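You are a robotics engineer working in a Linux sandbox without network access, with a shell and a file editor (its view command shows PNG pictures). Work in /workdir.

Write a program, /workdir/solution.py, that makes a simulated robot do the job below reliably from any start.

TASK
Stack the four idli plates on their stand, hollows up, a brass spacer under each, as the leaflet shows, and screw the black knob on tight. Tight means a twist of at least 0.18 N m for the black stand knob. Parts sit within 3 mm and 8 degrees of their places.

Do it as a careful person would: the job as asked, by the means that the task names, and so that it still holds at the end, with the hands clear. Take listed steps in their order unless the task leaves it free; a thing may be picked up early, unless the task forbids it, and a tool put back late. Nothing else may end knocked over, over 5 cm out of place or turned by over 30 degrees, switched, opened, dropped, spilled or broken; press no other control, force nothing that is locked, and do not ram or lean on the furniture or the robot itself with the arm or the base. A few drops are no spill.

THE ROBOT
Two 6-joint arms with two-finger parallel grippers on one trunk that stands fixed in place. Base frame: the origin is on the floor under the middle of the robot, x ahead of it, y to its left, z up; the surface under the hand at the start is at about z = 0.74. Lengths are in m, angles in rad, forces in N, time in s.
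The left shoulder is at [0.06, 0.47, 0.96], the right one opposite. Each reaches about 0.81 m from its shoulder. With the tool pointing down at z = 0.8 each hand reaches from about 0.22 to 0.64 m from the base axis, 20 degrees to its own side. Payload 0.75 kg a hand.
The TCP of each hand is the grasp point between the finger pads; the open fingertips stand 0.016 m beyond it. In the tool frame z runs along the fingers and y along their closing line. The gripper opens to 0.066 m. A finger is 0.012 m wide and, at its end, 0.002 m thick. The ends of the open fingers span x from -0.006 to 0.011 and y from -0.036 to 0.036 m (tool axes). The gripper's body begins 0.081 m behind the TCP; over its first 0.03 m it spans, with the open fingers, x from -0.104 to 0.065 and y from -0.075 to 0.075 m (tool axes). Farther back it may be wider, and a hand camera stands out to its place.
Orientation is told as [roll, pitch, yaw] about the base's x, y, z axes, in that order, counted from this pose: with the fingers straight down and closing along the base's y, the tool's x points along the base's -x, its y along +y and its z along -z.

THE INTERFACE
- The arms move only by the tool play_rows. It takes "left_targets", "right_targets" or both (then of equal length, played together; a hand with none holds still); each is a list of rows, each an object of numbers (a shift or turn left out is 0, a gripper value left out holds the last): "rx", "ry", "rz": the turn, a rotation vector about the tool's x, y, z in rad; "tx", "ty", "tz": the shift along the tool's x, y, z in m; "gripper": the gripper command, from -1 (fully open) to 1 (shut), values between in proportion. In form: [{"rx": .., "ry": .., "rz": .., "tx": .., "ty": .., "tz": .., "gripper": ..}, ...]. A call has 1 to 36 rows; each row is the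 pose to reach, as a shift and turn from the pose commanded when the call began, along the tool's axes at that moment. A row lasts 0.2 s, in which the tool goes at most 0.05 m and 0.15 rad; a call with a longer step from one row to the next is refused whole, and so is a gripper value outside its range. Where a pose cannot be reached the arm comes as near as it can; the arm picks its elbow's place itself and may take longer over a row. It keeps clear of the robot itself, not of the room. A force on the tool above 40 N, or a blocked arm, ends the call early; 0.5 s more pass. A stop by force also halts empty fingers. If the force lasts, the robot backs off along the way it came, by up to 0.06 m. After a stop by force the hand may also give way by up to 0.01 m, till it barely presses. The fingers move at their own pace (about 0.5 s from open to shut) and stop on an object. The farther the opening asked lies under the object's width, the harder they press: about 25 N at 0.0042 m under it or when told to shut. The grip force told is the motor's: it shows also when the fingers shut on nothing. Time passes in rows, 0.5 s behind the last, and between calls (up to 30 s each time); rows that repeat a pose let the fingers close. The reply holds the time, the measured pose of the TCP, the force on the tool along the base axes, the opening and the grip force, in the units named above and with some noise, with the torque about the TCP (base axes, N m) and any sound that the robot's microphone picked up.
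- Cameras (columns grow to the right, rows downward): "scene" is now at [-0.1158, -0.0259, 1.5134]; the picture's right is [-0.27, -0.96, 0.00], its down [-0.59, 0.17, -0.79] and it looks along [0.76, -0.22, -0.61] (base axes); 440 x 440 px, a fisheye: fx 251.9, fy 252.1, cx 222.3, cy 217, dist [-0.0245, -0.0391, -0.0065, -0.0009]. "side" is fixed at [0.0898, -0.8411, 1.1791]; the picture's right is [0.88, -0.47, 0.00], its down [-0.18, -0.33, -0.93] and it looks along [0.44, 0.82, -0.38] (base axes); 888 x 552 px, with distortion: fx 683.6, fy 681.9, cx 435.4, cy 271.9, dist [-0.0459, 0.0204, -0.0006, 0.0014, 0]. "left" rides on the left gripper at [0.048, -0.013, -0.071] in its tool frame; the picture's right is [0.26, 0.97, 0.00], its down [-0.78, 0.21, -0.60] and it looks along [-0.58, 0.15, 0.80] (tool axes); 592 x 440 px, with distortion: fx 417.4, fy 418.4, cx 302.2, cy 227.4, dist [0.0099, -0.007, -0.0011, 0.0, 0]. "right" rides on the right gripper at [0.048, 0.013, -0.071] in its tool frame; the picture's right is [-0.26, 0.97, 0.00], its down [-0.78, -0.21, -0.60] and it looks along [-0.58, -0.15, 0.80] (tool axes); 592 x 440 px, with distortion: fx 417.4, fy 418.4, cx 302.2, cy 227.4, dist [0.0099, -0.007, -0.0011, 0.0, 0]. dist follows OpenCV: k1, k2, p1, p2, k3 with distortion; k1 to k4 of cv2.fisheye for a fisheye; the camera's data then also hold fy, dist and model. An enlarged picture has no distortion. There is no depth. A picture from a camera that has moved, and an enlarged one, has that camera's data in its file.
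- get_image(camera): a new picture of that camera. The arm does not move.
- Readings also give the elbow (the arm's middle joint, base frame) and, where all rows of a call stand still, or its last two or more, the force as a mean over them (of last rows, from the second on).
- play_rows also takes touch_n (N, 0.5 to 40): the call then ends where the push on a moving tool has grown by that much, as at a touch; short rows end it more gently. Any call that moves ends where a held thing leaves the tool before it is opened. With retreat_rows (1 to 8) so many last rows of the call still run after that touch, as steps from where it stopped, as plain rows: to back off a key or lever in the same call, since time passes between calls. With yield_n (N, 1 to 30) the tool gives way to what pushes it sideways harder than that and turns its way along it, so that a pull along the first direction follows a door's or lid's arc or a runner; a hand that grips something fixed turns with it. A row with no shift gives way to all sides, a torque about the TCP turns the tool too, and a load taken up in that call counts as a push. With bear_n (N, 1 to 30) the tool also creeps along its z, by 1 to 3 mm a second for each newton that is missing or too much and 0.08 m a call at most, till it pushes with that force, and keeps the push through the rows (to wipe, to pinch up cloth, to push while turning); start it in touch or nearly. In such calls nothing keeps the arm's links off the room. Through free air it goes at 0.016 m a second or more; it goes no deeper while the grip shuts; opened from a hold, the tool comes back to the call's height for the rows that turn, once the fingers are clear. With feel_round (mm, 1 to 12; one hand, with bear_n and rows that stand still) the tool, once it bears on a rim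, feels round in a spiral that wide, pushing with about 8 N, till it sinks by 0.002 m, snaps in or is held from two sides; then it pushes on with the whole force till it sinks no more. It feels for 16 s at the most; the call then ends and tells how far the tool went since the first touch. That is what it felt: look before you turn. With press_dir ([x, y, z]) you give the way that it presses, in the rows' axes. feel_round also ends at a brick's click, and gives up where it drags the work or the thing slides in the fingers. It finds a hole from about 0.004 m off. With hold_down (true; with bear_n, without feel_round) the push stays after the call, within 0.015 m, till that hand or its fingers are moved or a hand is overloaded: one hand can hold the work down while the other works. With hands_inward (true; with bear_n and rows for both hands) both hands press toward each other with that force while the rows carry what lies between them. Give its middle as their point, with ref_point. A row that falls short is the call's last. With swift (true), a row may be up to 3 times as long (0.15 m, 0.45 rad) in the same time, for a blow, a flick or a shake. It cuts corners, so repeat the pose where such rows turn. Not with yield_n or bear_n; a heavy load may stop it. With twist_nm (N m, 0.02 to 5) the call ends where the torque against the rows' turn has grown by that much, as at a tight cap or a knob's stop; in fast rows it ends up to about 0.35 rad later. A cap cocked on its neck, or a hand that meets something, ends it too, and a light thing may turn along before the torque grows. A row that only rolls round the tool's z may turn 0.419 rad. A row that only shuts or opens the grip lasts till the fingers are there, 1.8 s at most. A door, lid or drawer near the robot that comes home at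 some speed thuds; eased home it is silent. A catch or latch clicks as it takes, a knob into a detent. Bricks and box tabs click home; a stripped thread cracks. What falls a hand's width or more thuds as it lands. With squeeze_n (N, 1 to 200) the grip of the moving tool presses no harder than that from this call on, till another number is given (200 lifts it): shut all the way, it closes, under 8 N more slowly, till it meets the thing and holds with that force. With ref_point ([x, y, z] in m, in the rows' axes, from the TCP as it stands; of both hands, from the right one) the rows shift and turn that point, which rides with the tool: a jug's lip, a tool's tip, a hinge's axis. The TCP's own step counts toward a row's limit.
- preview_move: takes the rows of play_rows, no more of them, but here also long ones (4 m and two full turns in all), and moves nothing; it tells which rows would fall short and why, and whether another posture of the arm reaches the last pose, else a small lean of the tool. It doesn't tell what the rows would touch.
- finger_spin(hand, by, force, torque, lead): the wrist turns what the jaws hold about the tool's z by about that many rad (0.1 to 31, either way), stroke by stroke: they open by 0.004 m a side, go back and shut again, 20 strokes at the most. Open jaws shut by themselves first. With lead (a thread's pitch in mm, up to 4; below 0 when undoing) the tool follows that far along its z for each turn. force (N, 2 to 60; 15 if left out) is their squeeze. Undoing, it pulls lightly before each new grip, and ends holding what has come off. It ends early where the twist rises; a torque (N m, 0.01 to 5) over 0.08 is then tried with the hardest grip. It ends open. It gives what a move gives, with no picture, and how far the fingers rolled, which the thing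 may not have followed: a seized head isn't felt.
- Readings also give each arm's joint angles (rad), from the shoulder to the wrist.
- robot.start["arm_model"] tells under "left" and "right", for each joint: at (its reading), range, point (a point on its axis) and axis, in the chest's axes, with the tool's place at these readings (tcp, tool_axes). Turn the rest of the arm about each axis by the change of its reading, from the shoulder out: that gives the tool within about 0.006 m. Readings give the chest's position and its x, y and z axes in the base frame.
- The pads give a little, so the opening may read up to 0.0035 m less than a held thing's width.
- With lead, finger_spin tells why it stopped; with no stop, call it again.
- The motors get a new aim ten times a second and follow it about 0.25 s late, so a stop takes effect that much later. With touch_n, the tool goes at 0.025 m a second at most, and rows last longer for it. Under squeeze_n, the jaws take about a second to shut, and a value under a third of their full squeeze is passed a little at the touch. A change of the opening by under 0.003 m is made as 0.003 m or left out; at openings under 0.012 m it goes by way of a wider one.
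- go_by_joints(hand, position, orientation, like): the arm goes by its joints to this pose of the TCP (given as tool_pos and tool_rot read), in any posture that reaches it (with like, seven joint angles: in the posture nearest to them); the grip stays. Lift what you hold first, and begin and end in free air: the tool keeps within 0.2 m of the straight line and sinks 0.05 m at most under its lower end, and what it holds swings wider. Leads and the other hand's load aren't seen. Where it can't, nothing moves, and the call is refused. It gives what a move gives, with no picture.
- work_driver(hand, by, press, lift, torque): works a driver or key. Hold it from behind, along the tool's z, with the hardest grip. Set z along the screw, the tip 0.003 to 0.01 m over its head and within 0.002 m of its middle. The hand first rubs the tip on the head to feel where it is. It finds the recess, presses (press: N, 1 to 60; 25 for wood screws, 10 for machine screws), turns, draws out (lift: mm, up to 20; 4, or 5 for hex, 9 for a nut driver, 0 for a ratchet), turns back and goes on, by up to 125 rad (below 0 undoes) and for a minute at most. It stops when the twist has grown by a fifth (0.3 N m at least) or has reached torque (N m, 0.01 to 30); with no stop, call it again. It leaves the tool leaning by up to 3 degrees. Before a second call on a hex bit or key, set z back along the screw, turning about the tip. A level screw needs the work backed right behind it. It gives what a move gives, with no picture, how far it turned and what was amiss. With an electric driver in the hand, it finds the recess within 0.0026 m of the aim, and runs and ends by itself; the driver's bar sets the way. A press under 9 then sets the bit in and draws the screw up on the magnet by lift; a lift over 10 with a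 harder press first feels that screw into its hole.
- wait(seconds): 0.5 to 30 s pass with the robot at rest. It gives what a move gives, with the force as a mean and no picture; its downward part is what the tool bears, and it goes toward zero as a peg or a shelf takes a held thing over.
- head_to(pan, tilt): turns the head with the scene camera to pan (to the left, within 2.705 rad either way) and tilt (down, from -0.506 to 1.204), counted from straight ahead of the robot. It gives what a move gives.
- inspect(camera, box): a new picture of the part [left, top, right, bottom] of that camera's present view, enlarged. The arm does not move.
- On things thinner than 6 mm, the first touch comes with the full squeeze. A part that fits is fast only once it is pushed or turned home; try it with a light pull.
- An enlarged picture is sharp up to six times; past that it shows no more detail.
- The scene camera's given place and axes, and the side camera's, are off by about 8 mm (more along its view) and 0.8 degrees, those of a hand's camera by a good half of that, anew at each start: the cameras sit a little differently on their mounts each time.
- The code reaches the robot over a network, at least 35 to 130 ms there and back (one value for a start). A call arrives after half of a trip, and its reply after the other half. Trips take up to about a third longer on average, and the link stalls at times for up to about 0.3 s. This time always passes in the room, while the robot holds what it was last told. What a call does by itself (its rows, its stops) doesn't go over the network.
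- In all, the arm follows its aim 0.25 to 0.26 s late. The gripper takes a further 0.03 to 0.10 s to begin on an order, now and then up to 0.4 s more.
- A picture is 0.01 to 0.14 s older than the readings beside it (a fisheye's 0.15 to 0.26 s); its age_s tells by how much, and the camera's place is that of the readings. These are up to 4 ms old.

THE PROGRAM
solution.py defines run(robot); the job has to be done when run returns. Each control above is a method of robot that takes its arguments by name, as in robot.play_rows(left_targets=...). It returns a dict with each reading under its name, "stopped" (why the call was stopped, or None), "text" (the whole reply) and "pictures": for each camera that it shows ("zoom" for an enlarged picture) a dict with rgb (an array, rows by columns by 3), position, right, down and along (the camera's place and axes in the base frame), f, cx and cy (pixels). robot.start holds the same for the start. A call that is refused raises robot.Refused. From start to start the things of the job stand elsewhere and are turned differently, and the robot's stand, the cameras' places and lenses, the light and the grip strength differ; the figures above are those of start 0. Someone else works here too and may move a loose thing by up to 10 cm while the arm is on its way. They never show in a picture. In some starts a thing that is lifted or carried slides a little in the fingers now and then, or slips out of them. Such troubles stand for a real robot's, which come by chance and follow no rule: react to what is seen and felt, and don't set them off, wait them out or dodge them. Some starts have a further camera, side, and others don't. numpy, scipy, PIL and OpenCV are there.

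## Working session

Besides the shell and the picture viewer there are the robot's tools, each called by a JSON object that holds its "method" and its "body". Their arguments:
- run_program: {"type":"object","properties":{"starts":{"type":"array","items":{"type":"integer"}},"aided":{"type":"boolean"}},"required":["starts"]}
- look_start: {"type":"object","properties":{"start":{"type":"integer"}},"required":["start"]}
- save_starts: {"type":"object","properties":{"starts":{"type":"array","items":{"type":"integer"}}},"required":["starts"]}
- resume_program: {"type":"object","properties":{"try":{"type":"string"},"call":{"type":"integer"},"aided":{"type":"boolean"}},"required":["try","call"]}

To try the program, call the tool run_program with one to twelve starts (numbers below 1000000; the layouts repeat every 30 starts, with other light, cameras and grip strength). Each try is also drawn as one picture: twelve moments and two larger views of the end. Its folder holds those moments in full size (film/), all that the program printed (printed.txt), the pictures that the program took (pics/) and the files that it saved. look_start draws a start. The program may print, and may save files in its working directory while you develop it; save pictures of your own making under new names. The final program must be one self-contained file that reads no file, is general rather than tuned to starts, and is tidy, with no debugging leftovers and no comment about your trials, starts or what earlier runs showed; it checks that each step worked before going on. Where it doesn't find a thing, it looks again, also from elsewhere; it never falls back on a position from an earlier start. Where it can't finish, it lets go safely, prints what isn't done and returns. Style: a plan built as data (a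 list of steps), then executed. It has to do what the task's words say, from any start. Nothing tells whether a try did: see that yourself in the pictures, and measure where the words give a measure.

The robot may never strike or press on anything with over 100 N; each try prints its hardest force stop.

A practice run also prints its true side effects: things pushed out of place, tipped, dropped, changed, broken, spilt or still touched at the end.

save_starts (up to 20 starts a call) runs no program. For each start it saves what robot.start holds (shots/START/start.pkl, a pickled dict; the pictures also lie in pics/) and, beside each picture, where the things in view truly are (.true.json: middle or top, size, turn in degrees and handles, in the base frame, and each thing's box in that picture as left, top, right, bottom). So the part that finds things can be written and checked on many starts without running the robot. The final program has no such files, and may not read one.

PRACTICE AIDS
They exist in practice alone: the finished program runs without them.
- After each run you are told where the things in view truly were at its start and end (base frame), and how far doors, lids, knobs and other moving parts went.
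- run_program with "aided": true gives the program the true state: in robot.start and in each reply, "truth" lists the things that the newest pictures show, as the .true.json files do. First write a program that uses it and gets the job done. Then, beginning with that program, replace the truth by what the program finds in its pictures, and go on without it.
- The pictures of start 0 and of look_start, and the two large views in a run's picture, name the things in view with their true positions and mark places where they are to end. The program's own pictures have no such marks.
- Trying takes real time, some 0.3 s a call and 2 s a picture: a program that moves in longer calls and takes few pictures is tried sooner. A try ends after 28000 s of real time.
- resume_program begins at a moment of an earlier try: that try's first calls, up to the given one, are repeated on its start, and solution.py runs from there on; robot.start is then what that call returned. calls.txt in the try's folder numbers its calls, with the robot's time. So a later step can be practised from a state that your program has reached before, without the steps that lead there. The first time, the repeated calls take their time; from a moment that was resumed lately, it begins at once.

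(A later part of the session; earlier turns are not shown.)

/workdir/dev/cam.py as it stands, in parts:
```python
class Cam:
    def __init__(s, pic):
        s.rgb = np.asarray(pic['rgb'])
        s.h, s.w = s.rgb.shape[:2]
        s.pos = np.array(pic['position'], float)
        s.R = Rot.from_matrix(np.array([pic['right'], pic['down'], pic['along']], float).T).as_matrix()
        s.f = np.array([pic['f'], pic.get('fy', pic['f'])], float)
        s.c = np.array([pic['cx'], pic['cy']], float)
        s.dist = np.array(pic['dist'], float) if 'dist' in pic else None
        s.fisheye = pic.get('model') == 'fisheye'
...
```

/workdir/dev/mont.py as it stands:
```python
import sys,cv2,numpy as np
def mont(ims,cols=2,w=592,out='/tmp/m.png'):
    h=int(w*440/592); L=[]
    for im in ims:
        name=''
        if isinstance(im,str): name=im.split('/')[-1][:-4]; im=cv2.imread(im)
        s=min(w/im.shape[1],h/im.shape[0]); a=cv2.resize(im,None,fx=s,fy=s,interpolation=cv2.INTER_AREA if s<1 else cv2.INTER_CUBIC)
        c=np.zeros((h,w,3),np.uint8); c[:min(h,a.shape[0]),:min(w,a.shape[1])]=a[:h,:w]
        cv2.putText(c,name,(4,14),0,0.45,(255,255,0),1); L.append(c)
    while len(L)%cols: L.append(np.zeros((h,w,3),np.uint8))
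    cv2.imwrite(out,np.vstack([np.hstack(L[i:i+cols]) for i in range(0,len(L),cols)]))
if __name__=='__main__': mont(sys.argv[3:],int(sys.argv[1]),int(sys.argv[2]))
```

View /tmp/m.png

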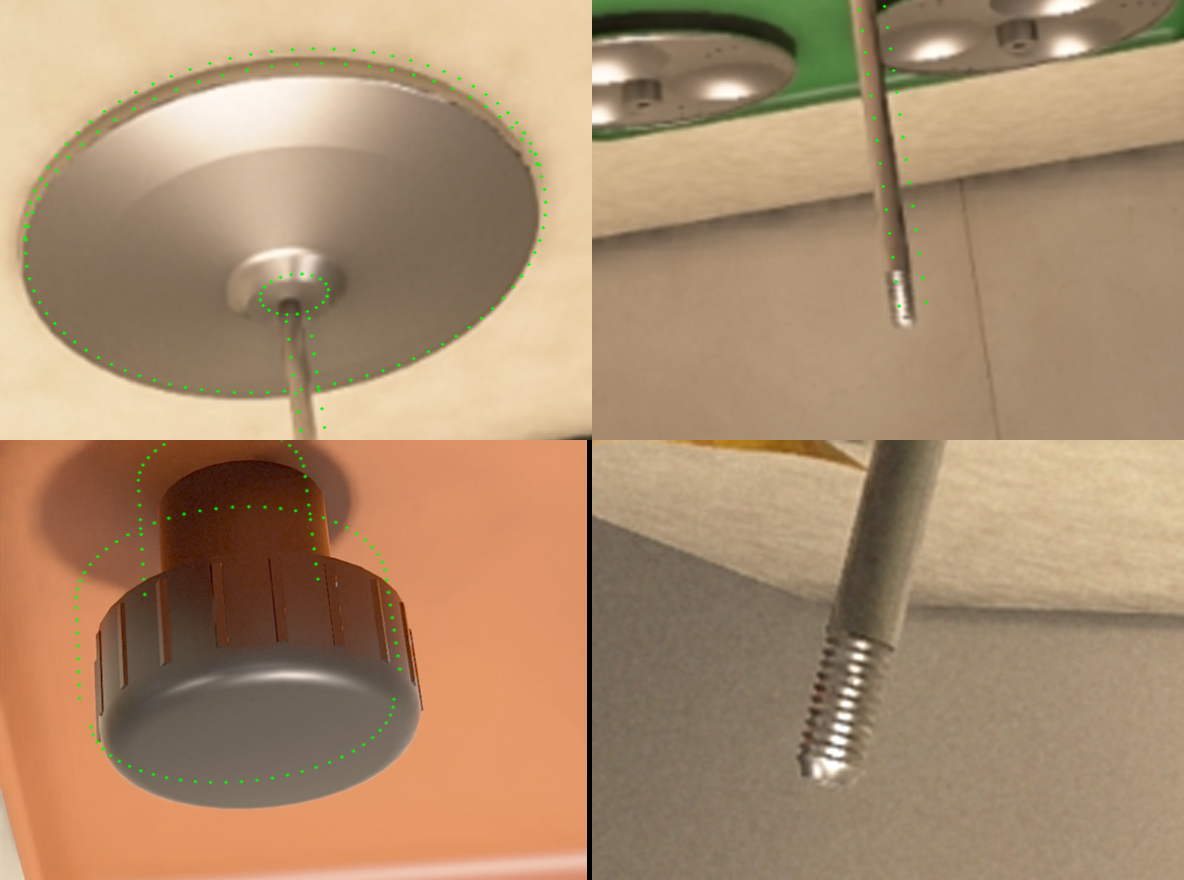

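```bash
mkdir -p /workdir/src; cd /workdir/src; cat > 10_geometry.py <<'EOF'
import math

import cv2
import numpy as np
from scipy.ndimage import gaussian_filter1d
from scipy.spatial.transform import Rotation

# ---------------------------------------------------------------- geometry

UP = np.array([0.0, 0.0, 1.0])
LEVEL = np.eye(3)
THIRD = 2 * math.pi / 3
DEG = math.pi / 180


class Trouble(Exception):
    """A step did not work out."""


def unit(v):
    return np.asarray(v, float) / np.linalg.norm(v)


def wrap(angle, period=2 * math.pi):
    return (angle + period / 2) % period - period / 2


def flat(v):
    return np.array([v[0], v[1], 0.0])


def toward(azimuth):
    return np.array([math.cos(azimuth), math.sin(azimuth), 0.0])


def azimuth_of(v):
    return math.atan2(v[1], v[0])


def turn(vector):
    """Rotation matrix of a rotation vector."""
    return cv2.Rodrigues(np.asarray(vector, float))[0]


def turn_of(R):
    return Rotation.from_matrix(R).as_rotvec()


def leaning(x, y):
    return turn([x, y, 0.0])


def frame_of(axis):
    """The smallest rotation that takes the vertical to this axis."""
    w = np.cross(UP, axis)
    size = np.linalg.norm(w)
    return turn(w * math.atan2(size, axis[2]) / max(size, 1e-9))


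def hand_frame(heading, tilt):
    """Tool axes with the fingers tilted from straight down toward heading, and closing across it."""
    return turn(UP * heading) @ turn([0, -tilt, 0]) @ np.diag([-1.0, 1.0, -1.0])


def heading_of(R):
    return math.atan2(-R[0, 1], R[1, 1])


def robust_fit(residual, start, prior, spread, rounds=6):
    """Gauss-Newton with Cauchy weights. Residuals are in units of their own scatter; the unknowns
    have the given prior values and spreads. Returns the unknowns, their covariance and the residuals."""
    x, spread = np.array(start, float), np.asarray(spread, float)
    for _ in range(rounds):
        r = residual(x)
        J = np.array([(residual(x + step) - r) * 1e3 for step in np.diag(spread * 1e-3)]).T
        scale = max(2.0, 1.5 * np.median(np.abs(r))) if len(r) else 1.0
        w = 1 / (1 + (r / scale) ** 2)
        cov = np.linalg.inv(J.T @ (w[:, None] * J) + np.eye(len(x)))
        x = x - spread * (cov @ (J.T @ (w * r) + (x - prior) / spread))
    return x, cov * np.outer(spread, spread), residual(x)


EOF
cat > 20_camera.py <<'EOF'
# ---------------------------------------------------------------- pictures

class View:
    """One picture with its camera's model."""

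    def __init__(self, picture):
        self.rgb = np.asarray(picture['rgb'], np.float32)
        self.h, self.w = self.rgb.shape[:2]
        self.pos = np.array(picture['position'], float)
        axes = np.array([picture['right'], picture['down'], picture['along']], float).T
        self.R = Rotation.from_matrix(axes).as_matrix()
        self.f = np.array([picture['f'], picture.get('fy', picture['f'])], float)
        self.c = np.array([picture['cx'], picture['cy']], float)
        self.dist = np.array(picture['dist'], float) if picture.get('dist') is not None else None
        self.fisheye = picture.get('model') == 'fisheye'
        self.tones = np.log(self.rgb + 40)
        self.grey = np.log(self.rgb.mean(2) + 40)
        self.hands = []

    def project(self, points):
        Q = (np.asarray(points, float) - self.pos) @ self.R
        xy = Q[..., :2] / np.maximum(Q[..., 2:], 1e-3)
        if self.dist is not None:
            k = self.dist
            r2 = (xy ** 2).sum(-1, keepdims=True)
            if self.fisheye:
                r = np.sqrt(r2) + 1e-12
                t = np.arctan(r)
                xy = xy * t * (1 + k[0] * t ** 2 + k[1] * t ** 4 + k[2] * t ** 6 + k[3] * t ** 8) / r
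            else:
                r2 = np.minimum(r2, 2.0)
                x, y = xy[..., :1], xy[..., 1:]
                skew = [2 * k[2] * x * y + k[3] * (r2 + 2 * x * x), k[2] * (r2 + 2 * y * y) + 2 * k[3] * x * y]
                xy = xy * (1 + k[0] * r2 + k[1] * r2 ** 2) + np.concatenate(skew, -1)
        return xy * self.f + self.c

    def pixels_per_metre(self, point):
        return self.f[0] / np.linalg.norm(point - self.pos)

    def inside(self, uv, margin=2):
        u, v = uv[..., 0], uv[..., 1]
        return (u > margin) & (u < self.w - 1 - margin) & (v > margin) & (v < self.h - 1 - margin)

    def shows(self, points):
        """Which points lie in the picture with no known finger in front of them."""
        seen = self.inside(self.project(points), 4)
        back = self.pos - points
        back = back / np.linalg.norm(back, axis=1, keepdims=True)
        rays = points[:, None] + back[:, None] * (0.001 * 1.09 ** np.arange(8, 70) - 0.001)[:, None]
        ahead = (rays - self.pos) @ self.R[:, 2] > 0
        for p, R, opening in self.hands:
            seen &= ~(in_fingers((rays - p) @ R, opening) & ahead).any(1)
        return seen

    def flattened(self, centre, half, res, axes=LEVEL):
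        """The picture resampled on a square of a plane, and which of it was seen."""
        g = np.arange(-half, half + res / 2, res)
        uv = self.project(centre + g[None, :, None] * axes[:, 0] + g[:, None, None] * axes[:, 1])
        shrink = res * self.pixels_per_metre(centre)
        source = cv2.GaussianBlur(self.rgb, (0, 0), 0.4 * shrink) if shrink > 1.3 else self.rgb
        return sample(source, uv), self.inside(uv)

    def box_round(self, points):
        """A box for inspect, shaped like the picture, that holds these points."""
        uv = self.project(points)
        size = np.array([self.w, self.h])
        half = size / 2 * np.clip(((uv.max(0) - uv.min(0)) / size).max(), 1 / 6, 1)
        middle = np.clip((uv.max(0) + uv.min(0)) / 2, half, size - half)
        return [int(round(v)) for v in (*(middle - half), *(middle + half))]


def sample(image, uv):
    points = np.asarray(uv, np.float32).reshape(-1, 2)
    padded = np.vstack([points, np.zeros((-len(points) % 1024, 2), np.float32)]).reshape(-1, 1024, 2)
    values = cv2.remap(image, padded, None, cv2.INTER_LINEAR, borderMode=cv2.BORDER_REPLICATE)
    return values.reshape(-1, *image.shape[2:])[:len(points)].reshape(uv.shape[:-1] + image.shape[2:])


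def ball(centre, radius):
    """Points on a sphere, to say what an enlarged picture has to hold."""
    d = np.array([[x, y, z] for x in (-1, 0, 1) for y in (-1, 0, 1) for z in (-1, 0, 1) if x or y or z], float)
    return centre + radius * d / np.linalg.norm(d, axis=1, keepdims=True)


# An outline model is an array of rows: a point, the edge's tangent there, and the outward direction.

def line_edges(a, b, outward, n):
    a, b = np.array(a, float), np.array(b, float)
    s = (np.arange(n)[:, None] + 0.5) / n
    return np.hstack([a + s * (b - a), np.tile(unit(b - a), (n, 1)), np.tile(outward, (n, 1))])


def arc_edges(centre, axes, r, z, n, first=0.0, last=2 * math.pi):
    a = first + (last - first) * (np.arange(n) + 0.5) / n
    outward = np.c_[np.cos(a), np.sin(a)] @ axes[:, :2].T
    tangent = np.c_[-np.sin(a), np.cos(a)] @ axes[:, :2].T
    return np.hstack([centre + r * outward + z * axes[:, 2], tangent, outward])


def facing(view, centre, axes, r):
    """The angles round a cylinder between which its wall faces the camera."""
    v = axes.T @ (view.pos - centre)
    half = math.acos(min(0.95, r / max(math.hypot(v[0], v[1]), 1e-6)))
    return azimuth_of(v) - half, azimuth_of(v) + half


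def near_edges(view, centre, axes, r, z, n):
    return arc_edges(centre, axes, r, z, n, *facing(view, centre, axes, r))


def far_edges(view, centre, axes, r, z, n):
    first, last = facing(view, centre, axes, r)
    return arc_edges(centre, axes, r, z, n, last, first + 2 * math.pi)


def wall_edges(view, centre, axes, r, low, high, n):
    sides = [axes @ toward(a) for a in facing(view, centre, axes, r)]
    return np.vstack([line_edges(centre + r * d + low * axes[:, 2], centre + r * d + high * axes[:, 2], d, n)
                      for d in sides])


def outline(view, edges):
    """Picture points and outward normals of an outline model."""
    uv = view.project(edges[:, :3])
    t = view.project(edges[:, :3] + 1e-5 * edges[:, 3:6]) - uv
    normal = t[:, ::-1] * [1, -1] / (np.linalg.norm(t, axis=1, keepdims=True) + 1e-12)
    outward = view.project(edges[:, :3] + 1e-5 * edges[:, 6:9]) - uv
    return uv, normal * np.where((normal * outward).sum(1) < 0, -1, 1)[:, None]


def edge_steps(image, uv, normal, reach, smooth):
    """The offset along each normal to the best step within reach, and that step's height.
    In a grey image only steps from dark inside to light outside count."""
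    s = np.arange(-reach - 3 * smooth, reach + 3 * smooth + 0.01, 0.5)
    line = uv[:, None] + s[:, None] * normal[:, None]
    aside = smooth * (normal[:, ::-1] * [1, -1])[:, None]
    profile = sum(sample(image, line + k * aside) for k in (-1, 0, 1)) / 3
    d = gaussian_filter1d(profile, 2 * smooth, axis=1, order=1, mode='nearest') * 5 * smooth
    d = np.maximum(d, 0) if image.ndim == 2 else np.sqrt((d ** 2).mean(2))
    peak = np.zeros(d.shape, bool)
    peak[:, 1:-1] = (d[:, 1:-1] >= d[:, :-2]) & (d[:, 1:-1] > d[:, 2:])
    score = np.where(peak & (np.abs(s) <= reach), np.sqrt(d) * np.exp(-0.5 * (s / reach) ** 2), 0)
    k = np.clip(score.argmax(1), 1, len(s) - 2)
    a, b, c = (d[np.arange(len(uv)), k + i] for i in (-1, 0, 1))
    return s[k] + 0.5 * np.clip((c - a) / 2 / np.maximum(2 * b - a - c, 1e-9), -1, 1), b * (score.max(1) > 0)


def shift_scores(view, image, edges, shifts, blur, enough):
    """How well the outline lies on the picture's edges after each shift, from 0 to 1."""
    smooth = cv2.GaussianBlur(image, (0, 0), blur)
    gu, gv = (cv2.Sobel(smooth, -1, *order, ksize=1) * 1.25 * blur for order in ((1, 0), (0, 1)))
    normal = outline(view, edges)[1].astype(np.float32)
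    nu, nv = (normal[:, i] if image.ndim == 2 else normal[:, i, None] for i in (0, 1))
    scores = []
    for batch in np.array_split(shifts, 1 + len(shifts) // 2000):
        uv = view.project(edges[:, :3] + batch[:, None])
        u, v = sample(gu, uv), sample(gv, uv)
        across, along = u * nu + v * nv, u * nv - v * nu
        if image.ndim == 3:
            across, along = np.sqrt((across ** 2).mean(2)), np.sqrt((along ** 2).mean(2))
        step = np.maximum(across - np.abs(along), 0)
        scores.append((step / (step + enough) * view.inside(uv)).mean(1))
    return np.concatenate(scores)


def grid(reach, step):
    axes = [np.arange(-round(r / step), round(r / step) + 1) * step for r in reach]
    return np.stack(np.meshgrid(*axes, indexing='ij'), -1).reshape(-1, 3)


def fit_outline(view, image, model, start, prior, spread, reaches, least, smooth=1.0):
    """Draws model(x) onto the picture's edges. Returns x, its covariance, and for each visible
    point of the outline whether an edge lies on it (nan for the hidden ones)."""
    x = np.array(start, float)
    for reach in reaches:
        edges = model(x)
        uv, normal = outline(view, edges)
        offset, height = edge_steps(image, uv, normal, reach, smooth)
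        seen = view.shows(edges[:, :3])
        use = seen & (height > least)
        target = uv + offset[:, None] * normal
        scatter = max(0.3 * smooth, reach / 8)
        x, cov, r = robust_fit(lambda x: ((view.project(model(x)[:, :3]) - target) * normal).sum(1)[use] / scatter,
                               x, prior, spread, 3)
    hits = np.where(seen, 0.0, np.nan)
    hits[use] = np.abs(r) * scatter < smooth
    return x, cov, hits


def share(hits):
    seen = ~np.isnan(hits)
    return hits[seen].mean() if seen.sum() >= 0.25 * len(hits) else 0.0


def dark_spots(image, seen, sigma, least):
    """Centres and strengths of small round dark spots, strongest first."""
    G = cv2.GaussianBlur(np.log(image.mean(2) + 40), (0, 0), sigma)
    xx, yy = cv2.Sobel(G, -1, 2, 0, ksize=1) * sigma ** 2, cv2.Sobel(G, -1, 0, 2, ksize=1) * sigma ** 2
    xy = cv2.Sobel(G, -1, 1, 1, ksize=3) * sigma ** 2 / 4
    weak = (xx + yy) / 2 - np.hypot((xx - yy) / 2, xy)
    S = np.sqrt(np.maximum(xx * yy - xy ** 2, 0)) * (weak > 0)
    peak = (S == cv2.dilate(S, np.ones((5, 5)))) & (weak > least) & (weak > 0.4 * S) & seen
    peak[[0, -1]] = peak[:, [0, -1]] = False
    y, x = np.nonzero(peak)
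    order = np.argsort(-weak[y, x])[:300]
    y, x = y[order], x[order]

    def between(a, b):
        return np.clip((b - a) / 2 / np.maximum(2 * S[y, x] - a - b, 1e-9), -1, 1)

    return np.c_[x + between(S[y, x - 1], S[y, x + 1]), y + between(S[y - 1, x], S[y + 1, x])], weak[y, x]


EOF
cat > 30_things.py <<'EOF'
# ---------------------------------------------------------------- the things and how to find them

TABLE, TRAY = 0.740, 0.744
FOOT_RADIUS, FOOT_RIM, BOSS_TOP = 0.068, 0.0035, 0.016
ROD_RADIUS, ROD_TOP, THREAD = 0.003, 0.180, 0.013
BORE_RADIUS = 0.0035
SPACER_RADIUS, SPACER_HEIGHT = 0.009, 0.015
PLATE_RADIUS, HUB_RADIUS, HUB_HEIGHT = 0.080, 0.0095, 0.023
PLATE_FACE = 0.012                      # the face with the vents, above the hub's lower end
VENT_GROUP = np.array([[0.054, 0, 0], [0.062, 0, 0], [0.069, 0.005, 0], [0.069, -0.005, 0]])
VENTS = np.vstack([VENT_GROUP @ turn(UP * k * THIRD).T for k in range(3)])
KNOB_RADIUS, KNOB_HEIGHT, STEM_RADIUS, STEM_HEIGHT = 0.016, 0.029, 0.0085, 0.015
FINGER_END = 0.016


class Thing:
    """A round thing: the middle of its underside, its axes, and how well the picture bore it out."""

    def __init__(self, kind, base, axes=LEVEL, quality=1.0):
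        self.kind, self.base, self.axes, self.quality = kind, np.array(base, float), axes, quality

    @property
    def axis(self):
        return self.axes[:, 2]

    @property
    def yaw(self):
        return azimuth_of(self.axes[:, 0])

    def at(self, height):
        return self.base + height * self.axis


def in_fingers(points, opening):
    """Which points, given in tool axes, lie inside a finger."""
    x, y, back = points[..., 0], np.abs(points[..., 1]) - opening / 2, FINGER_END - points[..., 2]
    return ((back > -0.0005) & (back < 0.1) & (y > 0.0003) & (y < 0.003 + 0.43 * back)
            & (x > -0.002 - 0.3 * back) & (x < 0.009 + 0.21 * back))


def finger_edges(opening):
    """The fingers' outline as the hand's own camera sees it, in tool axes."""
    edges = []
    for s in (1, -1):
        y = opening / 2
        edges += [line_edges([-0.00225, s * (y + 0.00017), 0.014], [-0.01585, s * (y + 0.00393), -0.024], [0, -s, 0], 20),
                  line_edges([0.00666, s * y, FINGER_END], [-0.00003, s * y, FINGER_END], [0, -s, 0], 8),
                  line_edges([0.00857, s * (y + 0.00296), 0.014], [0.01389, s * (y + 0.01415), -0.012], [1, 0, 1], 20)]
    return np.vstack(edges)


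def find_mount(view, opening):
    """How the camera sits off its nominal place on the hand (shift and turn), from the fingers in
    a view whose camera is given in tool axes. Returns None if they were not made out."""
    edges = finger_edges(opening)
    shifts = grid([0.014, 0.014, 0.016], 0.001)
    start = np.r_[-shifts[shift_scores(view, view.grey, edges[::2], shifts, 4.0, 0.4).argmax()], 0, 0, 0]

    def model(x):
        R = turn(x[3:])
        return np.hstack([(edges[:, :3] - view.pos - x[:3]) @ R + view.pos, edges[:, 3:6] @ R, edges[:, 6:] @ R])

    x, _, hits = fit_outline(view, view.grey, model, start, np.zeros(6), [0.006] * 3 + [0.006] * 3, (10, 5, 3, 2), 0.2)
    return x if share(hits) > 0.65 else None


def vent_groups(z, power):
    """Groups of four spots (complex positions) in the vents' pattern: spots, plate's centre, direction."""
    groups = []
    for i, j in zip(*np.nonzero(np.abs(np.abs(z[:, None] - z) - 0.008) < 0.002)):
        miss = [np.abs(z - z[j] - (z[j] - z[i]) * (7 + 5j * s) / 8) for s in (1, -1)]
        if max(m.min() for m in miss) < 0.0017:
            spots = [i, j, miss[0].argmin(), miss[1].argmin()]
            way = (z[spots[2]] + z[spots[3]]) / 2 - z[i]
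            groups.append((spots, z[j] - 0.062 * way / abs(way), np.angle(way)))
    return sorted(groups, key=lambda group: -power[group[0]].min())[:16]


def find_plate(view, near, reach=0.04, axis=UP):
    """The plate nearest to a guessed place, from the vent holes; its x axis points at a group of them."""
    res, half = 0.0004, PLATE_RADIUS + reach
    axes = frame_of(axis)
    middle = near + PLATE_FACE * axis
    xy, power = dark_spots(*view.flattened(middle, half, res, axes), 0.0012 / res, 0.015)
    xy = xy * res - half
    uv = view.project(middle + xy @ axes[:, :2].T)
    groups = vent_groups(xy[:, 0] + 1j * xy[:, 1], power)
    scale = view.pixels_per_metre(middle)

    def axes_of(x):
        return leaning(*x[3:5]) @ turn(UP * x[5])

    def vents(x):
        return view.project(VENTS @ axes_of(x).T + x[:3])

    found = []
    for spots, centre, yaw in groups:
        pairs = dict(enumerate(spots))
        for others, other_centre, other_yaw in groups:
            k = int(round((other_yaw - yaw) / THIRD)) % 3
            if 4 * k not in pairs and abs(other_centre - centre) < 0.035 and abs(wrap(other_yaw - yaw, THIRD)) < 0.35:
                pairs.update({4 * k + n: spot for n, spot in enumerate(others)})
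        x = prior = np.r_[middle + axes[:, :2] @ [centre.real, centre.imag], turn_of(axes)[:2], yaw]
        for gate in (0.003, 0.0012, 0.0006, 0.0006):
            holes, seen = list(pairs), uv[list(pairs.values())]
            x, _, r = robust_fit(lambda x: (vents(x)[holes] - seen).ravel() / 0.12, x, prior,
                                 [0.03] * 3 + [0.06, 0.06, 0.5], 4)
            D = np.linalg.norm(vents(x)[:, None] - uv, axis=2)
            pairs = {n: D[n].argmin() for n in range(len(VENTS)) if D[n].min() < max(gate * scale, 1.0)}
            if len(pairs) < 4:
                break
        plate = Thing('plate', x[:3] - PLATE_FACE * axes_of(x)[:, 2], axes_of(x), len(pairs))
        plate.scatter = 0.12 * math.sqrt(np.mean(r ** 2)) / scale
        if len(pairs) >= 6 and np.linalg.norm(plate.base - near) < reach + 0.02:
            found.append(plate)
            if len(pairs) >= 8:
                break
    return max(found, key=lambda plate: plate.quality, default=None)


EOF
cat > 50_arm.py <<'EOF'
# ---------------------------------------------------------------- the arms

SIDES = ('left', 'right')
JOINTS = [0, 1, 3, 4, 5, 6]
OPEN = 0.066
WRIST = 0.2                              # from the wrist's middle to the TCP
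SLACK = np.array([0.003, 0.006, 0.006, 0.003, 0.003, 0.003])     # friction's dead band in each joint
CAMERA_PLACE = {'left': np.array([0.0484, -0.01285, -0.0706]), 'right': np.array([0.0484, 0.01285, -0.0706])}
CAMERA_AXES = {'left': turn([-0.54376, -0.41816, 1.26407]), 'right': turn([-0.44824, -0.58211, 1.75944])}


class Chain:
    """An arm's kinematics, from the model that the robot tells."""

    def __init__(self, start, side):
        model = start['arm_model'][side]
        chest, chest_axes = np.array(start['chest position']), np.array(start['chest axes']).T
        self.at = np.array(model['at'])[JOINTS]
        self.range = np.array(model['range'])[JOINTS]
        self.points = np.array(model['point'])[JOINTS] @ chest_axes.T + chest
        self.axes = np.array([unit(chest_axes @ model['axis'][j]) for j in JOINTS])
        self.tcp = chest_axes @ model['tcp'] + chest
        self.tool = Rotation.from_matrix(chest_axes @ np.array(model['tool_axes']).T).as_matrix()
        self.shoulder = self.points[1]
        self.sign = np.sign(self.axes[0, 2])
        self.reach = sum(np.linalg.norm(self.points[a] - self.points[b]) for a, b in ((1, 2), (2, 4)))

    def forward(self, q):
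        """The tool's place and axes, and each joint's point and axis."""
        R, t = np.eye(3), np.zeros(3)
        points, axes = [], []
        for point, axis, angle in zip(self.points, self.axes, q - self.at):
            points.append(R @ point + t)
            axes.append(R @ axis)
            step = turn(axis * angle)
            t, R = t + R @ (point - step @ point), R @ step
        return R @ self.tcp + t, R @ self.tool, np.array(points), np.array(axes)

    def error(self, q, p, R):
        """How far a pose lies from that of q, and the Jacobian at q."""
        here, axes_here, points, axes = self.forward(q)
        return np.r_[p - here, turn_of(R @ axes_here.T)], np.vstack([np.cross(axes, here - points).T, axes.T])

    def inverse(self, p, R, seed=None):
        """Joint angles for a pose, or None."""
        if np.linalg.norm(p - WRIST * R[:, 2] - self.shoulder) > self.reach - 0.003:
            return None
        if seed is None:
            bearing = azimuth_of(p - WRIST * R[:, 2] - self.shoulder)
            seed = [self.sign * bearing, 0.2, 1.7, 0, 1.2, self.sign * wrap(bearing - heading_of(R))]
        q = np.array(seed, float)
        for _ in range(40):
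            e, J = self.error(q, p, R)
            if np.abs(e).max() < 2e-5:
                return q
            step = np.linalg.solve(J.T @ J + 1e-5 * np.eye(6), J.T @ e)
            q = np.clip(q + step * min(1, 0.4 / np.abs(step).max()), self.range[:, 0] + 0.08, self.range[:, 1] - 0.08)
        return None


class Arm:
    """One arm with its camera. Poses are true ones: the motors' readings with the offsets that
    the arm has learned from its own pictures."""

    def __init__(self, body, side):
        self.body, self.side = body, side
        self.chain = Chain(body.now, side)
        self.offsets, self.mount, self.finger_mount = np.zeros(6), np.zeros(6), np.zeros(6)
        self.lag = np.zeros(6)           # how far the command is reckoned to lie ahead of the motors
        self.sightings = []
        self.lens = View(body.now['pictures'][side])
        self.read()

    def read(self):
        """Joint angles from the last reply, refined by the finer reading of the TCP's place."""
        now = self.body.now
        q = np.array(now[self.side + '_joint angles'])[JOINTS]
        R = Rotation.from_euler('xyz', now[self.side + '_tool_rot']).as_matrix() @ hand_frame(0, 0)
        e, J = self.chain.error(q, np.array(now[self.side + '_tool_pos']), R)
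        weight = np.array([4, 4, 4, 0.6, 0.6, 0.6]) ** 2
        self.q = q + np.linalg.solve(J.T @ (weight[:, None] * J) + 0.3 * np.eye(6), J.T @ (weight * e))
        self.opening = now[self.side + '_gripper_width']

    def pose(self, q=None):
        return self.chain.forward((self.q if q is None else q) + self.offsets)[:2]

    def joints_for(self, p, R, seed=None):
        q = self.chain.inverse(p, R, None if seed is None else seed + self.offsets)
        return None if q is None else q - self.offsets

    def bearing(self, point):
        return azimuth_of(point - self.chain.shoulder)

    def camera(self, p, R, mount=None):
        mount = self.mount if mount is None else mount
        return p + R @ (CAMERA_PLACE[self.side] + mount[:3]), R @ turn(mount[3:]) @ CAMERA_AXES[self.side]

    def viewpoint(self, target, azimuth, elevation, distance):
        """The tool pose from which the camera looks at target along azimuth, down by elevation."""
        along = CAMERA_AXES[self.side][:, 2]
        tilt = math.acos(math.sin(elevation) / math.hypot(along[0], along[2])) - math.atan2(-along[0], along[2])
        R = hand_frame(azimuth - azimuth_of(hand_frame(0, tilt) @ along), tilt)
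        return target - distance * R @ along - R @ CAMERA_PLACE[self.side], R

    def look(self, points=None):
        """A picture, enlarged to what holds the points if any are given."""
        p, R = self.pose()
        self.lens.pos, self.lens.R = self.camera(p, R)
        view = self.body.picture(self.side, None if points is None else self.lens.box_round(points))
        view.pos, view.R = self.lens.pos, self.lens.R
        view.hands = [(*arm.pose(), arm.opening) for arm in self.body.arms.values()]
        return view

    # Learning the offsets

    def note_fingers(self, view):
        pose = view.pos, view.R, view.hands
        view.pos, view.R, view.hands = CAMERA_PLACE[self.side], CAMERA_AXES[self.side], []
        mount = find_mount(view, self.opening)
        view.pos, view.R, view.hands = pose
        return mount

    def note_plate(self, view, plate, name, height):
        """Keeps a sighting of a plate that lies level at this height; name ties sightings of one plate together."""
        self.sightings.append((self.q, view.R.T @ (plate.base - view.pos), view.R.T @ plate.axes, name, height))

    def learn(self):
        """Fits the joints' and the camera's offsets so that all sightings agree."""
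        names = sorted({s[3] for s in self.sightings})

        def seen(x):
            rows = []
            for q, base, axes, _, _ in self.sightings:
                eye, eye_axes = self.camera(*self.chain.forward(q + x[:6])[:2], x[6:12])
                axes = eye_axes @ axes
                rows.append(np.r_[eye + eye_axes @ base, axes[:2, 2], azimuth_of(axes[:, 0])])
            return np.array(rows)

        def residual(x):
            rows, out = seen(x), []
            for name in names:
                mine = [i for i, s in enumerate(self.sightings) if s[3] == name]
                group = rows[mine]
                group[:, 5] = wrap(group[:, 5] - group[0, 5], THIRD)
                mean = group.mean(0)
                out.append(((group - mean) / [4e-4, 4e-4, 4e-4, 0.002, 0.002, 0.003]).ravel())
                out.append([(mean[2] - self.sightings[mine[0]][4]) / 5e-4, mean[3] / 0.002, mean[4] / 0.002])
            return np.concatenate(out)

        prior = np.r_[self.offsets[0], np.zeros(5), self.finger_mount]
        spread = [1e-4, 0.01, 0.01, 0.045, 0.03, 0.04, 3e-4, 3e-4, 4e-4, 0.003, 0.003, 0.003]
        x, _, r = robust_fit(residual, np.r_[self.offsets, self.mount], prior, spread, 7)
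        self.offsets, self.mount = x[:6], x[6:]
        return np.median(np.abs(r))

    # Moving

    def track(self, waypoints, step=0.035, spin=0.13):
        """Joint angles, one set a row, along straight lines through the waypoints (place, axes)."""
        q, path = self.q, []
        p0, R0 = self.pose()
        for p1, R1 in waypoints:
            aside = [wrap(heading_of(R) - self.bearing(p)) for p, R in ((p0, R0), (p1, R1))]
            swing = aside[1] - aside[0] + wrap(self.bearing(p1) - self.bearing(p0))
            rest = turn_of(turn(-UP * swing) @ R1 @ R0.T)
            n = max(1, math.ceil(np.linalg.norm(p1 - p0) / step), math.ceil(math.hypot(swing, np.linalg.norm(rest)) / spin))
            for s in np.arange(1, n + 1) / n:
                q = self.joints_for(p0 + s * (p1 - p0), turn(UP * swing * s) @ turn(rest * s) @ R0, q)
                if q is None:
                    raise Trouble(f'the {self.side} arm cannot reach {np.round(p1, 3)}')
                path.append(q)
            p0, R0 = p1, R1
        return path

    def rows(self, path, grip=None):
        """Rows for play_rows; each joint is aimed beyond its goal by its dead band."""
        start = self.q + self.lag
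        aims, last, lag = [start], self.q, self.lag
        for q in path:
            lag = np.clip(lag + 2 * (q - last), -SLACK, SLACK)
            aims.append(q + lag)
            last = q
        poses = [self.chain.forward(start)[:2]]
        for a, b in zip(aims, aims[1:]):
            (p0, R0), (p1, R1) = poses[-1], self.chain.forward(b)[:2]
            n = 1 + int(max(np.linalg.norm(p1 - p0) / 0.048, np.linalg.norm(turn_of(R0.T @ R1)) / 0.145))
            poses += [self.chain.forward(a + (b - a) * (i + 1) / n)[:2] for i in range(n)]
        return poses, aims[-1]

    def go(self, *waypoints, step=0.035, opening=None, hold=0, **options):
        path = self.track(waypoints, step)
        return self.body.play({self: path + path[-1:] * hold}, opening, **options)

    def settle(self, p, R, tolerance=0.0005, tries=3, lift=0.010):
        """Comes to a pose from above, so that friction holds every joint back the same way each time."""
        goal = self.joints_for(p, R, self.q)
        above = self.joints_for(p + lift * UP, R, self.q)
        if goal is None or above is None:
            raise Trouble(f'the {self.side} arm cannot reach {np.round(p, 3)}')
        back = above - goal
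        back = np.where(back < 0, -1, 1) * np.maximum(np.abs(back), 2.5 * SLACK)
        for _ in range(tries):
            self.body.play({self: [goal + back, goal + back, goal + back / 2, goal, goal]})
            if np.linalg.norm(self.pose()[0] - p) < tolerance:
                break

    def set_opening(self, opening, rows=2, **options):
        return self.body.play({self: [self.q] * rows}, opening, **options)


class Body:
    """The robot: its last readings, its arms, and the calls that move them."""

    def __init__(self, robot):
        self.robot, self.now = robot, robot.start
        self.arms = {side: Arm(self, side) for side in SIDES}

    def call(self, name, **arguments):
        try:
            self.now = getattr(self.robot, name)(**arguments)
        except self.robot.Refused as refusal:
            raise Trouble(f'{name} was refused: {refusal}')
        for arm in self.arms.values():
            arm.read()
        return self.now

    def picture(self, camera, box=None):
        if box is None:
            return View(self.robot.get_image(camera=camera)['pictures'][camera])
        return View(self.robot.inspect(camera=camera, box=box)['pictures']['zoom'])

    def play(self, paths, opening=None, **options):
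        """Plays joint paths on one arm or both. Returns why it was stopped, or None."""
        plans = {arm: arm.rows(path) for arm, path in paths.items()}
        count = max(len(poses) for poses, _ in plans.values()) - 1
        for first in range(0, count, 36):
            targets = {}
            for arm, (poses, _) in plans.items():
                poses = poses + poses[-1:] * (count + 1 - len(poses))
                p0, R0 = poses[first]
                rows = [dict(zip(('tx', 'ty', 'tz', 'rx', 'ry', 'rz'), map(float, np.r_[R0.T @ (p - p0), turn_of(R0.T @ R)])))
                        for p, R in poses[first + 1:first + 37]]
                if opening is not None:
                    rows[0]['gripper'] = float(np.clip(1 - 2 * opening / OPEN, -1, 1))
                targets[arm.side + '_targets'] = rows
            if self.call('play_rows', **targets, **options)['stopped']:
                break
        for arm, (_, aim) in plans.items():
            moved = np.abs(paths[arm][-1] - paths[arm][0]) + np.abs(aim - arm.q)
            arm.lag = np.zeros(6) if self.now['stopped'] else np.clip(aim - paths[arm][-1], -SLACK, SLACK)
        return self.now['stopped']


EOF
python3 - <<'EOF'
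s=open('/workdir/src/50_arm.py').read()
s=s.replace("            moved = np.abs(paths[arm][-1] - paths[arm][0]) + np.abs(aim - arm.q)\n","").replace("def rows(self, path, grip=None)","def rows(self, path)")
open('/workdir/src/50_arm.py','w').write(s)
EOF
cat > ../dev/dbg.py <<'EOF'
import pickle, time
np.set_printoptions(precision=4, suppress=True, linewidth=200)
def truth(d,name): return [t for t in d['truth'] if name in t['name']]
REC=[]
def rec(tag,view=None,**k):
    d=dict(tag=tag,**k)
    if view is not None:
        d['view']=dict(rgb=view.rgb.astype(np.uint8),position=view.pos,right=view.R[:,0],down=view.R[:,1],along=view.R[:,2],f=view.f[0],fy=view.f[1],cx=view.c[0],cy=view.c[1],dist=view.dist,model='fisheye' if view.fisheye else 'radial'); d['hands']=view.hands
    REC.append(d)
def dump(): pickle.dump(REC,open('rec.pkl','wb'))
def mm(v): return np.round(np.asarray(v)*1e3,1)
def dg(v): return np.round(np.degrees(v),2)
EOF
cat > ../dev/e4.py <<'EOF'
def run(robot):
    b=Body(robot); A=b.arms
    T=robot.start['truth']; rec('truth',T=T)
    b.play({a:a.track([(a.chain.shoulder+[0.28,0,0.05],hand_frame(0,0))]) for a in A.values()})
    b.call('head_to',pan=0.0,tilt=0.9)
    full=b.picture('scene'); rec('full',full)
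    for y in (-0.36,0,0.36):
        pts=np.array([[x,y+dy,TABLE] for x in (0.22,0.74) for dy in (-0.23,0.23)])
        box=full.box_round(pts); v=b.picture('scene',box); rec('survey',v,box=box)
    T2=b.robot.get_image(camera='scene')['truth']; rec('truth',T=T2)
    P={}
    for a in A.values():
        P[a]=sorted([np.array(t['centre']) for t in T2 if 'plate' in t['name'] and t['centre'][1]*a.chain.sign<0],key=lambda p:p[0]); 
        for p in P[a]: p[2]=TRAY
    M={a:[] for a in A.values()}
    for k,da,el,d in [(0,0,56,0.26),(0,0.7,48,0.22),(0,-0.7,48,0.22),(1,0,32,0.24),(1,0,55,0.22)]:
        b.play({a:a.track([a.viewpoint(P[a][k]+[0,0,0.012],a.bearing(P[a][k])+da*a.chain.sign,el*DEG,d)]) for a in A.values()})
        for a in A.values():
            v=a.look(); m=a.note_fingers(v); pl=find_plate(v,P[a][k]); rec('cal',v,side=a.side,q=a.q,m=m)
            if m is not None: M[a].append(m)
            if pl is not None: a.note_plate(v,pl,k,TRAY)
            print(a.side,a.q.round(2),None if m is None else (mm(m[:3]),dg(m[3:])),None if pl is None else (mm(pl.base-P[a][k]),pl.quality,mm(pl.scatter*10)/10))
    for a in A.values():
        a.finger_mount=np.median(M[a],0); a.mount=a.finger_mount.copy(); t=time.time(); r=a.learn(); print(a.side,'learn',round(r,2),dg(a.offsets),mm(a.mount[:3]),dg(a.mount[3:]),time.time()-t)
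        rec('arm',side=a.side,sight=a.sightings,off=a.offsets,mount=a.mount)
    S={a:sorted([np.r_[t['centre'][:2],TRAY] for t in T2 if 'spacer' in t['name'] and t['centre'][1]*a.chain.sign<0],key=lambda p:p[0]) for a in A.values()}
    b.play({a:a.track([(a.pose()[0]*[1,1,0]+[0,0,0.9],a.pose()[1]),a.viewpoint(S[a][1]+[0,0,0.012],a.bearing(S[a][1]),50*DEG,0.19)]) for a in A.values()})
    for a in A.values(): rec('spacer',a.look(),near=S[a][1]); rec('spacer',a.look(ball(S[a][1],0.04)),near=S[a][1])
    a=A['right']; kn=[t for t in T2 if 'knob' in t['name']][0]; kn=np.r_[kn['centre'][:2],kn['foot_top_z'][0]]
    a.go((a.pose()[0]*[1,1,0]+[0,0,0.9],a.pose()[1]),a.viewpoint(kn+[0,0,0.02],a.bearing(kn),50*DEG,0.19))
    rec('knob',a.look(),near=kn); rec('knob',a.look(ball(kn+[0,0,0.015],0.05)),near=kn)
    ft=np.r_[[t for t in T2 if 'foot' in t['name']][0]['centre'][:2],TABLE]
    b.play({a:a.track([(a.pose()[0]*[1,1,0]+[0,0,0.93],a.pose()[1]),a.viewpoint(ft+[0,0,0.11],a.bearing(ft),27*DEG,0.33)]) for a in A.values()})
    for a in A.values(): rec('stand',a.look(),near=ft,side=a.side); rec('stand',a.look(np.vstack([ball(ft,0.075),ball(ft+[0,0,0.18],0.015)])),near=ft,side=a.side); print(a.q.round(2))
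    rng=np.random.default_rng(0)
    for a in [A['right']]:
        p0,R=a.pose()
        for i in range(5):
            p=p0+rng.normal(size=3)*0.002; E=[]
            for k in range(3): a.settle(p,R,tries=1); E.append(mm(a.pose()[0]-p))
            print('settle',*E)
    dump()
EOF
cat > ../dev/pre.py <<'EOF'
import sys,json,glob,os
for f in sorted(glob.glob('/workdir/src/*.py')): exec(open(f).read())
exec(open('/workdir/dev/dbg.py').read())
sys.path.insert(0,'/workdir/dev')
from mont import mont
def load(path):
    d=json.load(open(path+'.json')); d['rgb']=cv2.imread(path+'.png')[:,:,::-1].copy(); return d
def recs(run,tag=None):
    out=[]
    for f in sorted(glob.glob(f'/workdir/runs/{run}*/rec.pkl')):
        for d in pickle.load(open(f,'rb')):
            if tag is None or d['tag']==tag: d['run']=f.split('/')[-2]; out.append(d)
    return out
def V(d): v=View(d['view']); v.hands=d['hands']; return v
def bgr(v): return np.clip(v.rgb if hasattr(v,'rgb') else v,0,255).astype(np.uint8)[:,:,::-1].copy()
def draw(im,uv,col=(0,255,0),r=1,k=1):
    for u in np.reshape(uv,(-1,2)):
        if np.all(np.abs(u)<5000): cv2.circle(im,(int(round(((u[0]+0.5)*k-0.5)*16)),int(round(((u[1]+0.5)*k-0.5)*16))),int(r*16),col,-1,cv2.LINE_AA,4)
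EOF
cat > ../dev/build.sh <<'EOF'
#!/bin/bash
cd /workdir; cat src/*.py dev/dbg.py "$@" > solution.py; python3 -c "import ast;ast.parse(open('solution.py').read())"
EOF
chmod +x ../dev/build.sh; ../dev/build.sh dev/e4.py
```

```text
(no output)
```

{"method": "run_program", "body": {"starts": [0], "aided": true}}

```text
start 0: the program ran to its end; ended at 51 s after 50 calls; force stops 0; side effects: none; picture: runs/007_start0/film.png
truly, at the start (base frame, m): idli stand foot middle [0.461, 0.003, 0.83], turned 43.0 degrees; brass spacer middle [0.402, 0.192, 0.751], turned -91.0 degrees; idli plate middle [0.443, 0.329, 0.755], turned -91.0 degrees; brass spacer middle [0.389, -0.234, 0.751], turned -92.0 degrees; idli plate middle [0.423, -0.373, 0.755], turned -67.0 degrees; brass spacer middle [0.462, 0.192, 0.751], turned -91.0 degrees; idli plate middle [0.636, 0.313, 0.755], turned -178.0 degrees; brass spacer middle [0.436, -0.224, 0.751], turned 87.0 degrees; idli plate middle [0.6, -0.308, 0.755], turned -17.0 degrees; black stand knob middle [0.575, -0.446, 0.758], turned 173.0 degrees; green drying tray middle [0.528, 0.285, 0.746], turned -91.0 degrees; orange drying tray middle [0.51, -0.334, 0.746], turned -92.0 degrees
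truly, at the end (base frame, m): idli stand foot middle [0.461, 0.003, 0.83], turned 43.0 degrees; brass spacer middle [0.402, 0.192, 0.751], turned -91.0 degrees; idli plate middle [0.443, 0.329, 0.755], turned -91.0 degrees; brass spacer middle [0.389, -0.234, 0.751], turned -92.0 degrees; idli plate middle [0.423, -0.373, 0.755], turned -67.0 degrees; brass spacer middle [0.462, 0.192, 0.751], turned -91.0 degrees; idli plate middle [0.636, 0.313, 0.755], turned -178.0 degrees; brass spacer middle [0.436, -0.224, 0.751], turned 87.0 degrees; idli plate middle [0.6, -0.308, 0.755], turned -17.0 degrees; black stand knob middle [0.575, -0.446, 0.758], turned 173.0 degrees; green drying tray middle [0.528, 0.285, 0.746], turned -91.0 degrees; orange drying tray middle [0.51, -0.334, 0.746], turned -92.0 degrees
left [ 0.36  0.02  2.12 -0.01  1.06 -0.26] (array([-0.2,  5.3, -3. ]), array([ 0.19, -0.01,  0.22])) (array([-1.7, -0.5, -3.3]), 12, np.float64(0.02))
right [ 0.27 -0.08  2.23 -0.01  1.03 -0.27] (array([-2.1,  2. ,  1. ]), array([ 0.15, -0.62,  0.22])) (array([ -6.1, -11.8,  -1.9]), 12, np.float64(0.03))
left [ 0.13  0.16  2.12  0.12  0.83 -1.23] (array([-0.3,  5.2, -3. ]), array([ 0.14, -0.  ,  0.18])) (array([-11.7,   0.8,  -7.4]), 11, np.float64(0.02))
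right [ 0.02  0.07  2.24  0.12  0.79 -1.25] (array([-2.2,  2. ,  0.9]), array([ 0.11, -0.56,  0.22])) (array([-3.2, -5. , -3.5]), 11, np.float64(0.04))
left [ 0.56  0.14  2.14 -0.1   0.79  0.73] (array([-0.3,  5. , -3. ]), array([0.05, 0.04, 0.12])) (array([ 6.7, -6.6,  0.5]), 12, np.float64(0.02))
right [ 0.49  0.05  2.26 -0.1   0.75  0.76] (array([-2.2,  2.2,  1. ]), array([ 0.23, -0.55,  0.28])) (array([-6.9, -8.7, -1.5]), 12, np.float64(0.01))
left [ 0.22  0.38  1.91  0.18  0.49 -0.36] (array([-0.4,  5.1, -3.1]), array([0.07, 0.11, 0.13])) (array([ -6.3, -15. ,  -5.3]), 12, np.float64(0.03))
right [ 0.26  0.29  2.05  0.18  0.44 -0.36] (array([-2.3,  2. ,  0.9]), array([ 0.16, -0.51,  0.23])) (array([-6.5, -4.4, -9. ]), 12, np.float64(0.02))
left [ 0.28  0.7   1.17 -0.01  1.3  -0.26] (array([-0.4,  5.1, -3. ]), array([0.06, 0.07, 0.14])) (array([-2.3, -2. , -2.6]), 9, np.float64(0.03))
right [ 0.29  0.58  1.38 -0.    1.21 -0.27] (array([-2.3,  2. ,  0.9]), array([ 0.16, -0.51,  0.22])) (array([ -5.2, -10.2,  -2.4]), 12, np.float64(0.03))
left learn 0.21 [-0.    0.09 -0.12  3.4  -0.33  2.01] [-0.4  5.  -3. ] [0.2  0.04 0.16] 0.05178523063659668
right learn 0.36 [-0.   -0.06  0.05  1.06 -1.97 -2.79] [-2.2  2.   1.2] [ 0.03 -0.43  0.2 ] 0.054200172424316406
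[ 0.81 -0.08  2.09  0.1   0.68 -0.36]
[ 0.82 -0.05  2.06  0.11  0.72 -0.26]
settle [0.5 1.6 0.8] [-0.2 -0.3  1.3] [-1.1 -1.5 -0.7]
settle [ 1.8  1.3 -0.5] [-0.9 -0.3 -0.2] [-0.3  0.1  1. ]
settle [ 1.  -0.6 -0.2] [ 0.1  0.9 -0. ] [-0.5 -0.1 -1.3]
settle [ 1.4 -0.4  1.2] [-1.  -0.2  0.4] [-0.5  0.  -0.4]
settle [ 1.3 -0.9  0.5] [-0.5  1.1 -0.4] [-0.7  0.6 -0.6]
```

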